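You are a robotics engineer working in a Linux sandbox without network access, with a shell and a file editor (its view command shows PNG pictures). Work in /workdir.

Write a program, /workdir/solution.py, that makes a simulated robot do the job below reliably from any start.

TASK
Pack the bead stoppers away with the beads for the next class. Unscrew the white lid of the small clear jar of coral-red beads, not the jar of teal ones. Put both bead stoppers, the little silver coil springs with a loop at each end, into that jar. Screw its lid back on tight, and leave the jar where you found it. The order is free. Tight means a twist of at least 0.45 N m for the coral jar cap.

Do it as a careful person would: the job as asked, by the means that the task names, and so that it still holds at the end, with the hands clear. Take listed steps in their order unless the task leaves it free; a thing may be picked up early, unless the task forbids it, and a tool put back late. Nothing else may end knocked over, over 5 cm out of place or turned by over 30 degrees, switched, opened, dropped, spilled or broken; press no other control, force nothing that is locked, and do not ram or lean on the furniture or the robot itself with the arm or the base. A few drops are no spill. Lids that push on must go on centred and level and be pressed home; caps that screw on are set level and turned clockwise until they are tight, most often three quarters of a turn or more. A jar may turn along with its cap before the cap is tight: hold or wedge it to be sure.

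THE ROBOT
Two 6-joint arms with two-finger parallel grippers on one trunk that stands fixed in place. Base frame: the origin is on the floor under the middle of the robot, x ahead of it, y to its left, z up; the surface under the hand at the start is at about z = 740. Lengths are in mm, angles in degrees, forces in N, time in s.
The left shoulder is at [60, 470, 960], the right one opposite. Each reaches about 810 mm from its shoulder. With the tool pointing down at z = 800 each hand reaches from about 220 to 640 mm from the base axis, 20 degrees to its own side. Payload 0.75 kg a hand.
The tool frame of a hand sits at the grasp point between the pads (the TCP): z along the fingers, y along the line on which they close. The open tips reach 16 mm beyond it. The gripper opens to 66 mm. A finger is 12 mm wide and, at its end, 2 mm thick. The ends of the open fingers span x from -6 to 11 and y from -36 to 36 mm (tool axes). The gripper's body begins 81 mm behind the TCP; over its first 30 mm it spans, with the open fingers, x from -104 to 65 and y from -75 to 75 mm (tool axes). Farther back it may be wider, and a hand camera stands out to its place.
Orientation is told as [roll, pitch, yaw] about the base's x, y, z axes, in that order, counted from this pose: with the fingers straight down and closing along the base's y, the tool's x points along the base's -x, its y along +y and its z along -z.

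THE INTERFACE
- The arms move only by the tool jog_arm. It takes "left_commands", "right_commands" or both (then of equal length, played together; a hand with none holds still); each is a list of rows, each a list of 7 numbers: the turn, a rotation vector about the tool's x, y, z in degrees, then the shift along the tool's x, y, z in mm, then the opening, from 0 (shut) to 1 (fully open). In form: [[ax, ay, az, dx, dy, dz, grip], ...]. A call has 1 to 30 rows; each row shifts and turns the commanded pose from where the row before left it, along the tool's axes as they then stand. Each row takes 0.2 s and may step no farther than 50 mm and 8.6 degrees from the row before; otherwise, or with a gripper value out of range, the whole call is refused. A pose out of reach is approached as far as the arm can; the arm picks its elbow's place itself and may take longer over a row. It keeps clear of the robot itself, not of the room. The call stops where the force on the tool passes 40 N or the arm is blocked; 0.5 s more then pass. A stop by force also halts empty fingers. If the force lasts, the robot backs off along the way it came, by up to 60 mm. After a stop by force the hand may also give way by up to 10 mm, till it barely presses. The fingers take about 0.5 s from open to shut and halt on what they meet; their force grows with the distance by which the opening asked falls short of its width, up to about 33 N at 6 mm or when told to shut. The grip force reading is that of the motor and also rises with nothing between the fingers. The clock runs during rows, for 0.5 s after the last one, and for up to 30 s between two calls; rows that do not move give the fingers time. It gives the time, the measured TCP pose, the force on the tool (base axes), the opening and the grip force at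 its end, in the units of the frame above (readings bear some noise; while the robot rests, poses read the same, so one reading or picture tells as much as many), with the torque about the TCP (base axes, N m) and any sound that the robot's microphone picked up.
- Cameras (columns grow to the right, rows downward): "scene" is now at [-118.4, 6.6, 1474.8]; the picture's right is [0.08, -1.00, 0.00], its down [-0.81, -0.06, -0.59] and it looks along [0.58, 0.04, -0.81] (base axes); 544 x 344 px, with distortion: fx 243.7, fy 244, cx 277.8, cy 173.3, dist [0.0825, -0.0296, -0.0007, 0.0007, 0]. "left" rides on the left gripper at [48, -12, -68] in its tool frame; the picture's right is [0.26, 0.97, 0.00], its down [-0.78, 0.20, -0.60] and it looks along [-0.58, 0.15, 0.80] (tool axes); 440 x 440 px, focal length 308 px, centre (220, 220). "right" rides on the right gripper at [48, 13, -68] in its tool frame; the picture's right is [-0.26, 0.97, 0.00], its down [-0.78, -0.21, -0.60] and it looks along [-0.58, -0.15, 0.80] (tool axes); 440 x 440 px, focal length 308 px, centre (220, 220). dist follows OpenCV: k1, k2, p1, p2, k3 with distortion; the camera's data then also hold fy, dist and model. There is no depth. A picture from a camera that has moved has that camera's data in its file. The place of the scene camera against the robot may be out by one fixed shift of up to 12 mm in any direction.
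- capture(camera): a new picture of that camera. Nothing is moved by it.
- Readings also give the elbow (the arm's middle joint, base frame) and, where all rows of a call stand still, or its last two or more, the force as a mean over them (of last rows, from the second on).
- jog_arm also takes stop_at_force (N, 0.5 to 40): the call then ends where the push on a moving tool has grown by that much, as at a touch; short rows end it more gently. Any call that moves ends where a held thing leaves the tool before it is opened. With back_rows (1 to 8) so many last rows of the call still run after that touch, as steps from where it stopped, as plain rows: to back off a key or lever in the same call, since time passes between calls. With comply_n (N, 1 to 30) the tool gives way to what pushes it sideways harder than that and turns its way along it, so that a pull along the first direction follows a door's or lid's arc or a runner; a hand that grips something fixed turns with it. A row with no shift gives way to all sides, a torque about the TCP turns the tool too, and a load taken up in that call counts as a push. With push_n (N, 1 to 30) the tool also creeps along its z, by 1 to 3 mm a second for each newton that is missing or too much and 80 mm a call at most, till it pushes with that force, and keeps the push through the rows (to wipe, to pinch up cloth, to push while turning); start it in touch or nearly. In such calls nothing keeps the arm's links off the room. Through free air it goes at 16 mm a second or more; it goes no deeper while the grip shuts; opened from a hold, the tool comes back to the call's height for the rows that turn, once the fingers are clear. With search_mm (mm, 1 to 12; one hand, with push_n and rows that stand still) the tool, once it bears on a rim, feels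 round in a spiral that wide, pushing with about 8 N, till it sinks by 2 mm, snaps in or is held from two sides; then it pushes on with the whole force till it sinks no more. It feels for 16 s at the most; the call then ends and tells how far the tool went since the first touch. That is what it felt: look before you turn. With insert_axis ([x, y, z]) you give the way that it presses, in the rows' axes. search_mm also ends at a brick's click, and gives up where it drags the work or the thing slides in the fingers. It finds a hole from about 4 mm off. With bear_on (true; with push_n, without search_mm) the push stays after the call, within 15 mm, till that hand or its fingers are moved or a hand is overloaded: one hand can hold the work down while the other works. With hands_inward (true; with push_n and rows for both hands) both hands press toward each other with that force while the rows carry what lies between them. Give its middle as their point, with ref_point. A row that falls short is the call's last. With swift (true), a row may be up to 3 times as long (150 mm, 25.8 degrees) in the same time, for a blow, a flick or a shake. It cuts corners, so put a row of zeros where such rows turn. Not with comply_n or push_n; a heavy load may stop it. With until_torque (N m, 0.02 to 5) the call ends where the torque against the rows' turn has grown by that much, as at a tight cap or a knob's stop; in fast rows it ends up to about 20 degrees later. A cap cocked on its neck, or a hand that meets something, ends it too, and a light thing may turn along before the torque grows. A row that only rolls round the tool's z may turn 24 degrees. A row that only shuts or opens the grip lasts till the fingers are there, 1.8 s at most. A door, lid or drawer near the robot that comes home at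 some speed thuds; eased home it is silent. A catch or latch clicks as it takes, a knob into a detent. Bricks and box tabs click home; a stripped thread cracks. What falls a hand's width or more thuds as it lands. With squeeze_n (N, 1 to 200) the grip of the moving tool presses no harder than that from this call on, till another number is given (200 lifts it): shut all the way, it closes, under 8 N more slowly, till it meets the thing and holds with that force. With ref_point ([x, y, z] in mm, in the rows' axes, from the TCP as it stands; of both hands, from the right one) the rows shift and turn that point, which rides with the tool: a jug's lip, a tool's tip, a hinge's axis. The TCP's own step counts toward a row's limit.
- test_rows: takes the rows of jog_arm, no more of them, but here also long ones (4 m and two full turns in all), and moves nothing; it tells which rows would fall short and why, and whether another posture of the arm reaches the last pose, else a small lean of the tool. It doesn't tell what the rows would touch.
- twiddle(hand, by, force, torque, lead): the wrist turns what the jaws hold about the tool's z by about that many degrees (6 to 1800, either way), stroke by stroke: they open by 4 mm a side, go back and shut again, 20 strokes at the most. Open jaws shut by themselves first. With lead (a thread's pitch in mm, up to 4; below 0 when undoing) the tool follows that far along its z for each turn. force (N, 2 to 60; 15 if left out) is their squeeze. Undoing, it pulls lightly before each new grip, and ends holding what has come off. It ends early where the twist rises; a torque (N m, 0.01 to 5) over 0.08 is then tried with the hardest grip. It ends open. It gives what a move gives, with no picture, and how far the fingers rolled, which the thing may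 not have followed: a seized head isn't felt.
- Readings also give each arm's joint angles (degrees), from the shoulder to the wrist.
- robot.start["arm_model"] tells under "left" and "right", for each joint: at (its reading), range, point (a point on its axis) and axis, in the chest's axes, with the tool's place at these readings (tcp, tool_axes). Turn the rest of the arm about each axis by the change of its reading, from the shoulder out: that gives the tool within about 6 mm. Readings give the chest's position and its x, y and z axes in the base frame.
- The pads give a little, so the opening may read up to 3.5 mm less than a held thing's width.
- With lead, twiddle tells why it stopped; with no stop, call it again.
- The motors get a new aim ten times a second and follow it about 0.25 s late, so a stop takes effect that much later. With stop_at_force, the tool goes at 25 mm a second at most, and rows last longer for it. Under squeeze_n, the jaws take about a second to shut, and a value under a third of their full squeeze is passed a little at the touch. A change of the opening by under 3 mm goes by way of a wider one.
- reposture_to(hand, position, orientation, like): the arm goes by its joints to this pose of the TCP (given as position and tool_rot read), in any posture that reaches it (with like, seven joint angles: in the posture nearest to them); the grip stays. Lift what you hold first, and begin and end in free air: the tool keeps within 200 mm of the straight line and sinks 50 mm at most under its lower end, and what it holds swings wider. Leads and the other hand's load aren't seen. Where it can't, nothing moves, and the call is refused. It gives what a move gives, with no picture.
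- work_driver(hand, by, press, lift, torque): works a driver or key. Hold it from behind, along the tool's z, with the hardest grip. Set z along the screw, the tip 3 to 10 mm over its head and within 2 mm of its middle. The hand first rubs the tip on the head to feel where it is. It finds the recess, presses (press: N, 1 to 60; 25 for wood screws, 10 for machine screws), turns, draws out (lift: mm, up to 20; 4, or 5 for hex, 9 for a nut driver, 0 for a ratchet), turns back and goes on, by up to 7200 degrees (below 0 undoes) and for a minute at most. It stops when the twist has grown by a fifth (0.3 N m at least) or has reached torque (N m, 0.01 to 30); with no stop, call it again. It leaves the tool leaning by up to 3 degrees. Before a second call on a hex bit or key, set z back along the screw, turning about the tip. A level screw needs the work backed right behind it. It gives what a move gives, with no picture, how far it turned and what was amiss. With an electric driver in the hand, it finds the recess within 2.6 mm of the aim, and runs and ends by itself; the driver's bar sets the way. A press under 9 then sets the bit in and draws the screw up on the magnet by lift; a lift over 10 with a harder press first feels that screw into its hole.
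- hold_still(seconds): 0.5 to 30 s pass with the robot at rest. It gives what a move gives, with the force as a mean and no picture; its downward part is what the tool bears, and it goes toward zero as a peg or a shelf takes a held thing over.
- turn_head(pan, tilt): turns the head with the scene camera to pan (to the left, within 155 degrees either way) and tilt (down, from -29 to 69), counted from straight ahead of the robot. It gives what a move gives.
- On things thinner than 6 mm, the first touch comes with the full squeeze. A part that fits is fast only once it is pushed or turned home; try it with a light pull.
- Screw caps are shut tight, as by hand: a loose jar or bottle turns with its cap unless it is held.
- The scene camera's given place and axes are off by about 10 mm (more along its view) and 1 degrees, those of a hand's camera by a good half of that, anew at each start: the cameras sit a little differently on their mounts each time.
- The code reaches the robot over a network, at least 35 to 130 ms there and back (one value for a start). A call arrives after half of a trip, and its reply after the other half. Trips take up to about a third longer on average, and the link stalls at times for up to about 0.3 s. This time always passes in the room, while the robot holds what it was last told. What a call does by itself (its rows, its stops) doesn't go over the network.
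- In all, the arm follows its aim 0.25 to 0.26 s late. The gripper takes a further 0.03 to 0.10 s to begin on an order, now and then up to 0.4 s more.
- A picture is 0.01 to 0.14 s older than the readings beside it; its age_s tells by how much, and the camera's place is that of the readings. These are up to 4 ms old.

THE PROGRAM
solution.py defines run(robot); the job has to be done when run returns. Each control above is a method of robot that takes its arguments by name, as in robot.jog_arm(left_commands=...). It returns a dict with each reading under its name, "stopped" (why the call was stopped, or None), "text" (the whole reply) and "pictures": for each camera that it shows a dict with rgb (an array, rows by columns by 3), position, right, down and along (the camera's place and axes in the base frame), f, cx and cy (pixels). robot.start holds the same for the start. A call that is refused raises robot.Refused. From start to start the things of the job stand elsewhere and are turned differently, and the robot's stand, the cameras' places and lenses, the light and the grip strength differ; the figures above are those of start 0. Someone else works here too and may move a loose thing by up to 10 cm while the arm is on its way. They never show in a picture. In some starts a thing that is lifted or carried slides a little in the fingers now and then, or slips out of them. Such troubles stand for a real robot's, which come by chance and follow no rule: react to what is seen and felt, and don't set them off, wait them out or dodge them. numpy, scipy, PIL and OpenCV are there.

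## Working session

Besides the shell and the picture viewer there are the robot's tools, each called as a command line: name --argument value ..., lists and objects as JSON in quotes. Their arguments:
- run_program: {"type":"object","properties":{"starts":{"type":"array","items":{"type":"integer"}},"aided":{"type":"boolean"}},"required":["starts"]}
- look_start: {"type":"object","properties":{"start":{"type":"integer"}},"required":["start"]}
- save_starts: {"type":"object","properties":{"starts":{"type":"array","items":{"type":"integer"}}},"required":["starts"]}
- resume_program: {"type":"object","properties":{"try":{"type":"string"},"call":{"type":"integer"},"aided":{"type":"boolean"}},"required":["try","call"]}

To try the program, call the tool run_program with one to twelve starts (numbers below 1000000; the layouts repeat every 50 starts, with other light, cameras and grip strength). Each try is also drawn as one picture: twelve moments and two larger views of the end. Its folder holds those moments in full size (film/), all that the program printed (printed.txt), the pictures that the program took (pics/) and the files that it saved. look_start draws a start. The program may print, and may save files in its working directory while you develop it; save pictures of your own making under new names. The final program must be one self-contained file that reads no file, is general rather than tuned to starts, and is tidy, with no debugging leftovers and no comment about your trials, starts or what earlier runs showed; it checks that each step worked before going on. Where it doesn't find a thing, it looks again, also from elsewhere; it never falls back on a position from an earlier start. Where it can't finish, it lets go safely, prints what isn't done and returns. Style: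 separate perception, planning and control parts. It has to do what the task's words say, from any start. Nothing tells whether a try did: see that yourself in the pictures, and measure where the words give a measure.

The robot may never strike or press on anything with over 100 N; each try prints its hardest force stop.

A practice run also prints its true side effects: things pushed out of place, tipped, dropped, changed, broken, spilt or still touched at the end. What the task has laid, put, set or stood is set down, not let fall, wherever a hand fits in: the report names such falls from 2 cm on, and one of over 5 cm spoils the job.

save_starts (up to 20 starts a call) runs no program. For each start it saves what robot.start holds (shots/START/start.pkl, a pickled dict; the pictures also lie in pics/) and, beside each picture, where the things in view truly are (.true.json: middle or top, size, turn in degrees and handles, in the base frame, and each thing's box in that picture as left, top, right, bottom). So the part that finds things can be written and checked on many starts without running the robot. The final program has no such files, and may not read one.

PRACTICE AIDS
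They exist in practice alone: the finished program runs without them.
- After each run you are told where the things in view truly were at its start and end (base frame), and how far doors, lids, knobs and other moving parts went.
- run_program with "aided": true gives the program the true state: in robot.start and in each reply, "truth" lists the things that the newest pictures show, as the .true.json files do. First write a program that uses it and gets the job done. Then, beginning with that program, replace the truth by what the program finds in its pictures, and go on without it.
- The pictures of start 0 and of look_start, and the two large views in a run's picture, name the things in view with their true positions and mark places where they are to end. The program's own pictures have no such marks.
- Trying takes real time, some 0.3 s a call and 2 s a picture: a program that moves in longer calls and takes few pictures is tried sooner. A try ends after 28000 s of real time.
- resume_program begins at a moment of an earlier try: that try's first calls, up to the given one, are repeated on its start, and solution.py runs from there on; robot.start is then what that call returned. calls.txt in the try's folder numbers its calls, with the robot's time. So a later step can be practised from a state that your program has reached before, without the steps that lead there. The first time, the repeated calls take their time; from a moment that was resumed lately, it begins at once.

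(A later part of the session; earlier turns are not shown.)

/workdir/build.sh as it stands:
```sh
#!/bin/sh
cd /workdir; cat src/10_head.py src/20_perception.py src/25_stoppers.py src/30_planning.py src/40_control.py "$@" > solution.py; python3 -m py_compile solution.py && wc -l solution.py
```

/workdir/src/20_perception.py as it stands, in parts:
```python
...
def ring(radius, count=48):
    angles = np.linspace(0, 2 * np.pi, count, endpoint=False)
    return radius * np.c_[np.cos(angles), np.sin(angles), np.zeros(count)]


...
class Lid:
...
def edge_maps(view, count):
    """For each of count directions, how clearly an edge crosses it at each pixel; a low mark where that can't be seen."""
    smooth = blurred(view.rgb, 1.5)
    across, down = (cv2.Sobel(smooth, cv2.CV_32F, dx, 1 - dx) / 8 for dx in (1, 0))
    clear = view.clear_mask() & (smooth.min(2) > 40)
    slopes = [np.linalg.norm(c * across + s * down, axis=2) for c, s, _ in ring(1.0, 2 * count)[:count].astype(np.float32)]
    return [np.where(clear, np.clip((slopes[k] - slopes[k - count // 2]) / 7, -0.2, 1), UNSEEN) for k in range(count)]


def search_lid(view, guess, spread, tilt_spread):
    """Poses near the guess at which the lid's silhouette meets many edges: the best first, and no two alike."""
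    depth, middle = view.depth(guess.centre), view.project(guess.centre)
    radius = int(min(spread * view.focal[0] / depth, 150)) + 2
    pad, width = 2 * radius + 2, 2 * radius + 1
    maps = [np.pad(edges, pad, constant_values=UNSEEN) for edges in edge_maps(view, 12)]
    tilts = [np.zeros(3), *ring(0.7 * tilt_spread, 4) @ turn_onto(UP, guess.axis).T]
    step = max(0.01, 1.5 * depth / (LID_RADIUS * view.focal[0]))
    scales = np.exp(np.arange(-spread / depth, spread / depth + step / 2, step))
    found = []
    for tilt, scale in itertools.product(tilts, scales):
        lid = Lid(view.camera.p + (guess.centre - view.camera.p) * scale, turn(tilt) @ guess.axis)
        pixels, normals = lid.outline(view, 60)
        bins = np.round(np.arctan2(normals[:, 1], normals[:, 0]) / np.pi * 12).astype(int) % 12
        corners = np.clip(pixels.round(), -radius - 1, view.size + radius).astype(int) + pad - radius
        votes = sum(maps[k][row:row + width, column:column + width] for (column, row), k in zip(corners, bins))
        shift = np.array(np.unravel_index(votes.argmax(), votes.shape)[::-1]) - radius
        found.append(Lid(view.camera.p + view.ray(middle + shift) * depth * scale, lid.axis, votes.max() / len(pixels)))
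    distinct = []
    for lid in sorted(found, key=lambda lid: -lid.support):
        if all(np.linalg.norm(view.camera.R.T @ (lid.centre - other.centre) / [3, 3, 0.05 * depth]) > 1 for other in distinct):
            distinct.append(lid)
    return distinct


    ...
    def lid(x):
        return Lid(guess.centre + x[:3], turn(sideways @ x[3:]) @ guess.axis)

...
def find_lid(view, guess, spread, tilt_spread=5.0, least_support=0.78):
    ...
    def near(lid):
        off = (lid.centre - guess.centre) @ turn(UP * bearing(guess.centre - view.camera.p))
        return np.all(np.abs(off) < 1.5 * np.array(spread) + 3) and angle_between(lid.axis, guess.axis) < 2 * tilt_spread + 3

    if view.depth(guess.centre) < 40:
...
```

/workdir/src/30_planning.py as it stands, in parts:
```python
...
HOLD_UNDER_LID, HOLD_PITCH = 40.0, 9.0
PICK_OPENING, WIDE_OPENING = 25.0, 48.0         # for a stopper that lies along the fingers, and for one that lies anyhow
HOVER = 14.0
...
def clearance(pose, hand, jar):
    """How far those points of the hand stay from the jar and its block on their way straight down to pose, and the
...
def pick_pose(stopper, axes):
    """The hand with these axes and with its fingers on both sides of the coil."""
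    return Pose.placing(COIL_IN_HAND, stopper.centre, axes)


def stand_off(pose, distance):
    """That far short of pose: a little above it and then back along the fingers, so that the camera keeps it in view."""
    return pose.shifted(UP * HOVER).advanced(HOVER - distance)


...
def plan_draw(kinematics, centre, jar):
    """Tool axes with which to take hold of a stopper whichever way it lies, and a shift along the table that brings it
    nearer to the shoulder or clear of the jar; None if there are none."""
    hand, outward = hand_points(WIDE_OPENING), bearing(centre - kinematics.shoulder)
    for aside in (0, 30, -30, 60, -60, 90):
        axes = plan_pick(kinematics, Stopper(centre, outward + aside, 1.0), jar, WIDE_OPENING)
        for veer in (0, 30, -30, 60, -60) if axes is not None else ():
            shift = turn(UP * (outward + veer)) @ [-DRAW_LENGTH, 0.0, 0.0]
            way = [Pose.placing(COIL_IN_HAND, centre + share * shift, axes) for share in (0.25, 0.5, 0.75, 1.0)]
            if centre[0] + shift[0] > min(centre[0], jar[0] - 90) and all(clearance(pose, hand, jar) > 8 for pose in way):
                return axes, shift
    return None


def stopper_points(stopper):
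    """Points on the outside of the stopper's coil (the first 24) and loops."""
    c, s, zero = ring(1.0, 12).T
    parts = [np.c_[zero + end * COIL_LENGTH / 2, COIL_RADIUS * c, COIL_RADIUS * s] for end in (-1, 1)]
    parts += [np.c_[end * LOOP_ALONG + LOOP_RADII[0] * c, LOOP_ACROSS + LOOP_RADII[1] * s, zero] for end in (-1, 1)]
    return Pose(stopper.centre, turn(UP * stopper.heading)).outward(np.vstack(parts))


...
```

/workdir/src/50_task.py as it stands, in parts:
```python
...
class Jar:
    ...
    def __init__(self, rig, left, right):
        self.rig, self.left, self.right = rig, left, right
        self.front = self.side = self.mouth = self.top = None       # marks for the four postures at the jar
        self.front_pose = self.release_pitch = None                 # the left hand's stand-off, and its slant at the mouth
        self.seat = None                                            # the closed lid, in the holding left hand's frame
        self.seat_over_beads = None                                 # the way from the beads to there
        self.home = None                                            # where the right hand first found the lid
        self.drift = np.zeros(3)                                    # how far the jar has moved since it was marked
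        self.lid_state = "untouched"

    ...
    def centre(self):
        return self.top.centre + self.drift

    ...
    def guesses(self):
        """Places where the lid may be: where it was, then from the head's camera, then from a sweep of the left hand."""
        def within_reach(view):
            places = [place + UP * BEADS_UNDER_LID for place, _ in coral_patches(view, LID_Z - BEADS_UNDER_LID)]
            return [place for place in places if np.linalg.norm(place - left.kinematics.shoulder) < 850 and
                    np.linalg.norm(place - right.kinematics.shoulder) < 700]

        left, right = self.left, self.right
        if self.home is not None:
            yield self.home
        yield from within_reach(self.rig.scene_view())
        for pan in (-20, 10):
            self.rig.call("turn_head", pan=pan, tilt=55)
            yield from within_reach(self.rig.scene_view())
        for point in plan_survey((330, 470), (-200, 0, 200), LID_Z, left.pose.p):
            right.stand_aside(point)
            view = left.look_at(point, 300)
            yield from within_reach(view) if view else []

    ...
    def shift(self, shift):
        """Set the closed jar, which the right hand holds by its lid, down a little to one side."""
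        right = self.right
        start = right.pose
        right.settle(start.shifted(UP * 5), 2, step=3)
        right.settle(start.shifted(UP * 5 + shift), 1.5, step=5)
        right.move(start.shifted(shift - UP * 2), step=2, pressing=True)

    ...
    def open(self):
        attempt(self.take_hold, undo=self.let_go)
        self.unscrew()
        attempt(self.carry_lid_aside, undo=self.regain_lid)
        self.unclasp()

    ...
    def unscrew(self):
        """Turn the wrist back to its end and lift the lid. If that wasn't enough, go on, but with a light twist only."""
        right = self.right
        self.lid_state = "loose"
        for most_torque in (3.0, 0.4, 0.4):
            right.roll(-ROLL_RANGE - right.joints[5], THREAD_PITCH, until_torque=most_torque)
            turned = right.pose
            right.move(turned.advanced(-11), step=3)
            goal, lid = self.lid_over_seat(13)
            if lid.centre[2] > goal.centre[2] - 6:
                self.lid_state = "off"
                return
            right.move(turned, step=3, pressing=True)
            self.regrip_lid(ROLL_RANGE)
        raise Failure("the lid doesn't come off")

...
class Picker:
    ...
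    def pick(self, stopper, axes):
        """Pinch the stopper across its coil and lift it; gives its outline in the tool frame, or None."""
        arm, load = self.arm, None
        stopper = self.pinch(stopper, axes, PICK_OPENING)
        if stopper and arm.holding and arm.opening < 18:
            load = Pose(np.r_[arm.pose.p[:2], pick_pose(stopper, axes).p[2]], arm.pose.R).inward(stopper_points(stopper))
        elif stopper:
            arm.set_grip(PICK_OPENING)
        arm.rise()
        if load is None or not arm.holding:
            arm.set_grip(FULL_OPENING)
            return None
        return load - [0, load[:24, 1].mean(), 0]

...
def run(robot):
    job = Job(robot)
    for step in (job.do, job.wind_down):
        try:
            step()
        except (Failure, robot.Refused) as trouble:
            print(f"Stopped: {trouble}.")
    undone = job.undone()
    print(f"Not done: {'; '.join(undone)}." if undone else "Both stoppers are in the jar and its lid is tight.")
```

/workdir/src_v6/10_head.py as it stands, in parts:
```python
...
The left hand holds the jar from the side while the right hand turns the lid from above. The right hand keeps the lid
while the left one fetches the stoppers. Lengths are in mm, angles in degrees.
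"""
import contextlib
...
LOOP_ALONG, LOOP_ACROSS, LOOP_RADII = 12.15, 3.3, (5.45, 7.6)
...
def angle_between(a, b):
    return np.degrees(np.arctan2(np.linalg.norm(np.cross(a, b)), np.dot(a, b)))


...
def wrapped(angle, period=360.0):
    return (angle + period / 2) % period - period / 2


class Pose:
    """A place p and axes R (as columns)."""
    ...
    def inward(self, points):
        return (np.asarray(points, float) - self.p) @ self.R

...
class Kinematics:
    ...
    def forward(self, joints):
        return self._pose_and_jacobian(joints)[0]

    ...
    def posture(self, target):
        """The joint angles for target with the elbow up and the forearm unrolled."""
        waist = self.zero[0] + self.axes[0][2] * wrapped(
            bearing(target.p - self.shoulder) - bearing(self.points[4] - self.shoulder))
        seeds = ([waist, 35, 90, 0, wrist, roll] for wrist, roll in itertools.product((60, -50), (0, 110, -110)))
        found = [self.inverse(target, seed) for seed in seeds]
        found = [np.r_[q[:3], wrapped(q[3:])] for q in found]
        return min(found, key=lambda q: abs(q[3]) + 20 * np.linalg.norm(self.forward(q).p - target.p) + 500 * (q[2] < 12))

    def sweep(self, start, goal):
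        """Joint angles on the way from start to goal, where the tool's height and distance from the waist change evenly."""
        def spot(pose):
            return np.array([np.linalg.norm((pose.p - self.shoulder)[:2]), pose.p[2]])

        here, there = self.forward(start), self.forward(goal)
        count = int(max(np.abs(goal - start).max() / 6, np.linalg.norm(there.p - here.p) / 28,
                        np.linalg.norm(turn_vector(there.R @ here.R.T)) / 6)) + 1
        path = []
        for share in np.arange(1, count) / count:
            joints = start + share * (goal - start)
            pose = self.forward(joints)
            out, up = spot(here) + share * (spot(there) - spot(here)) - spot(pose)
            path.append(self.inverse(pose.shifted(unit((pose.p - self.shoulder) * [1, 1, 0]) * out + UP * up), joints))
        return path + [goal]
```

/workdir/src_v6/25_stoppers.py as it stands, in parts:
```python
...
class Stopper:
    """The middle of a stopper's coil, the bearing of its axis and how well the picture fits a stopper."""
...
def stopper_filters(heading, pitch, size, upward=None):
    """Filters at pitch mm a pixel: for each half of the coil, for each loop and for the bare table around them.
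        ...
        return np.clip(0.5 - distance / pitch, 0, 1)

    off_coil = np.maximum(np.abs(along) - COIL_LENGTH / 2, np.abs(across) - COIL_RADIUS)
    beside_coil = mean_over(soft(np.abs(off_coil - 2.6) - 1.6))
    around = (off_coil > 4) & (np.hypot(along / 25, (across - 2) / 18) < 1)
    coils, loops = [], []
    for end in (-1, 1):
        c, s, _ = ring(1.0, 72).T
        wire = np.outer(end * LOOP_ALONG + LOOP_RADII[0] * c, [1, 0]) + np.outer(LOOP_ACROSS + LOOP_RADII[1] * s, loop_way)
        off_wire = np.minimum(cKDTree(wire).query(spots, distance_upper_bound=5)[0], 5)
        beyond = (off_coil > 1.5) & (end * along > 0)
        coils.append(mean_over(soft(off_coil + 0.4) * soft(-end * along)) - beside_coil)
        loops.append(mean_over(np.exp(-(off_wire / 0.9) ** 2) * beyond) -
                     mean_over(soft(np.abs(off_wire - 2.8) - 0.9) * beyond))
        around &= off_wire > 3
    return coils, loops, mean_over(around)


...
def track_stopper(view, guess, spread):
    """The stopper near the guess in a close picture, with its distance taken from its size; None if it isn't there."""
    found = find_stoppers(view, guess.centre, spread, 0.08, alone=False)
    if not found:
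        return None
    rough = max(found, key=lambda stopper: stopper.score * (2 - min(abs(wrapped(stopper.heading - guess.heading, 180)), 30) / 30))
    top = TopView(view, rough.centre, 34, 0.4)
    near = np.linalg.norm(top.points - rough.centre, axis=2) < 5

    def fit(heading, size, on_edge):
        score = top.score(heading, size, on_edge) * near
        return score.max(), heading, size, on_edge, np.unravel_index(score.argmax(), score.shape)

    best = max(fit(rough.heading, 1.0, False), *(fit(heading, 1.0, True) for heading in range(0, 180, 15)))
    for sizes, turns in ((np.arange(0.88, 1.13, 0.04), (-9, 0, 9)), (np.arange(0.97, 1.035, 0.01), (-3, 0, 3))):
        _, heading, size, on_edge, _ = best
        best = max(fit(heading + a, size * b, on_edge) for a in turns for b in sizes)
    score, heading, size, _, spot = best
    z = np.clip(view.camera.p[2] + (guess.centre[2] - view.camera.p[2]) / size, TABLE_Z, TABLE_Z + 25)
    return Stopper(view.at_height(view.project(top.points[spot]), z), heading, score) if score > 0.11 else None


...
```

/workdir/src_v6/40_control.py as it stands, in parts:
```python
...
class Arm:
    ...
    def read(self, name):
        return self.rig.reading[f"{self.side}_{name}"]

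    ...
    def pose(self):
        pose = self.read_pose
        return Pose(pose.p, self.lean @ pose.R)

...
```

```bash
cd /workdir; python3 - <<'E'
def rep(p,*pairs):
    s=open(p).read()
    for a,b in pairs:
        assert s.count(a)==1,(p,a)
        s=s.replace(a,b)
    open(p,'w').write(s)
rep('src/10_head.py',
('''        return min(found, key=lambda q: abs(q[3]) + 20 * np.linalg.norm(self.forward(q).p - target.p) + 500 * (q[2] < 12))
''','''        costs = [abs(q[3]) + 20 * np.linalg.norm(self.forward(q).p - target.p) + 500 * (q[2] < 12) for q in found]
        return found[int(np.argmin(costs))]
'''),
('"""Joint angles on the way from start to goal, where the tool\'s height and distance from the waist change evenly."""',
 '"""Joint angles from start to goal, such that the tool\'s height and distance from the waist change evenly."""'),
('''while the left one fetches the stoppers. Lengths are in mm, angles in degrees.
''','''while the left one fetches the stoppers. A stopper that the left hand can't get at is passed over by the right one, with
the jar closed meanwhile. The parts: geometry, perception, planning, control, the job. Lengths are in mm, angles in
degrees, torques in N m.
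'''))
rep('src/20_perception.py',
('"""For each of count directions, how clearly an edge crosses it at each pixel; a low mark where that can\'t be seen."""',
 '"""For each of count directions, how clearly an edge crosses it at each pixel; a low mark at hidden pixels."""'),
('''    slopes = [np.linalg.norm(c * across + s * down, axis=2) for c, s, _ in ring(1.0, 2 * count)[:count].astype(np.float32)]
''','''    directions = ring(1.0, 2 * count)[:count].astype(np.float32)
    slopes = [np.linalg.norm(c * across + s * down, axis=2) for c, s, _ in directions]
'''),
('''    distinct = []
''','''    distinct, alike = [], np.array([3, 3, 0.05 * depth])
'''),
("(lid.centre - other.centre) / [3, 3, 0.05 * depth]) > 1","(lid.centre - other.centre) / alike) > 1"),
('''        return np.all(np.abs(off) < 1.5 * np.array(spread) + 3) and angle_between(lid.axis, guess.axis) < 2 * tilt_spread + 3
''','''        tilt = angle_between(lid.axis, guess.axis)
        return np.all(np.abs(off) < 1.5 * np.array(spread) + 3) and tilt < 2 * tilt_spread + 3
'''))
rep('src/25_stoppers.py',
('''        wire = np.outer(end * LOOP_ALONG + LOOP_RADII[0] * c, [1, 0]) + np.outer(LOOP_ACROSS + LOOP_RADII[1] * s, loop_way)
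''','''        wire = np.c_[end * LOOP_ALONG + LOOP_RADII[0] * c, LOOP_ACROSS + LOOP_RADII[1] * s] @ [[1.0, 0.0], loop_way]
'''),
('''    rough = max(found, key=lambda stopper: stopper.score * (2 - min(abs(wrapped(stopper.heading - guess.heading, 180)), 30) / 30))
''','''    turned = np.abs(wrapped(np.array([stopper.heading for stopper in found]) - guess.heading, 180))
    rough = found[int(np.argmax([stopper.score for stopper in found] * (2 - np.minimum(turned, 30) / 30)))]
'''))
rep('src/30_planning.py',
("# for a stopper that lies along the fingers, and for one that lies anyhow","# for a stopper in line with the fingers, and for one that isn't"),
('"""That far short of pose: a little above it and then back along the fingers, so that the camera keeps it in view."""',
 '"""That far short of pose: a little above it, then back along the fingers, so that it stays in view."""'),
('''            if centre[0] + shift[0] > min(centre[0], jar[0] - 90) and all(clearance(pose, hand, jar) > 8 for pose in way):
''','''            clear_of_table_edge = centre[0] + shift[0] > min(centre[0], jar[0] - 90)
            if clear_of_table_edge and all(clearance(pose, hand, jar) > 8 for pose in way):
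'''))
rep('src/50_task.py',
("# the left hand's stand-off, and its slant at the mouth","# the left hand's stand-off; its slant at the mouth"),
('"""Places where the lid may be: where it was, then from the head\'s camera, then from a sweep of the left hand."""',
 '"""Places where the lid may be: where it was, then by the head\'s camera, then by a sweep of the left hand."""'),
('"""Turn the wrist back to its end and lift the lid. If that wasn\'t enough, go on, but with a light twist only."""',
 '"""Turn the wrist back to its end and lift the lid. If that wasn\'t enough, go on with a light twist only."""'),
('''            load = Pose(np.r_[arm.pose.p[:2], pick_pose(stopper, axes).p[2]], arm.pose.R).inward(stopper_points(stopper))
''','''            on_table = Pose(np.r_[arm.pose.p[:2], pick_pose(stopper, axes).p[2]], arm.pose.R)
            load = on_table.inward(stopper_points(stopper))
'''),
('''        except (Failure, robot.Refused) as trouble:
''','''        except Exception as trouble:                # whatever went wrong, the hands still have to let go
'''))
E
./build.sh src/50_task.py; awk 'length>120{print FILENAME":"FNR": "$0}' src/*.py; cd dev; python3 - <<'E'
from lib import *
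import importlib.util
old={}
exec(''.join(open('/workdir/src_v6/'+f).read() for f in ('10_head.py','20_perception.py','25_stoppers.py')),old)
for up in (None,np.array([0.3,-0.5])):
    a=stopper_filters(35,0.6,1.0,up); b=old['stopper_filters'](35,0.6,1.0,up)
    print(max(np.abs(x-y).max() for x,y in zip(a[0]+a[1]+[a[2]],b[0]+b[1]+[b[2]])))
V=load('032_start105')
import re
for m in re.finditer(r'track st\[([^\]]*)\] h(\S+) s(\S+) .* v(\d+)',open('/workdir/runs/032_start105/trace.txt').read()):
    s=track_stopper(V[int(m[4])],Stopper(np.array(m[1].split(),float),float(m[2]),1),10); print(m[1],m[2],s.centre,s.heading)
E
cd ..; ./build.sh src/50_task.py dev/dbg.py dev/trace.py
```

```text
1796 solution.py
0.0
0.0
418.2  81.7 750.2 345 [418.   81.5 750.2] 345
419.7  83.3 749.1 345 [419.5  83.3 749.1] 345
420.1  84.1 748.1 342 [419.4  83.9 750. ] 345
282.7 134.  751.6 234 [282.8 134.5 753. ] 234
284.6 136.2 753.6 234 [284.8 136.2 753.6] 234
284.6 136.5 752.7 237 [285.2 137.  753.7] 234
1883 solution.py
```

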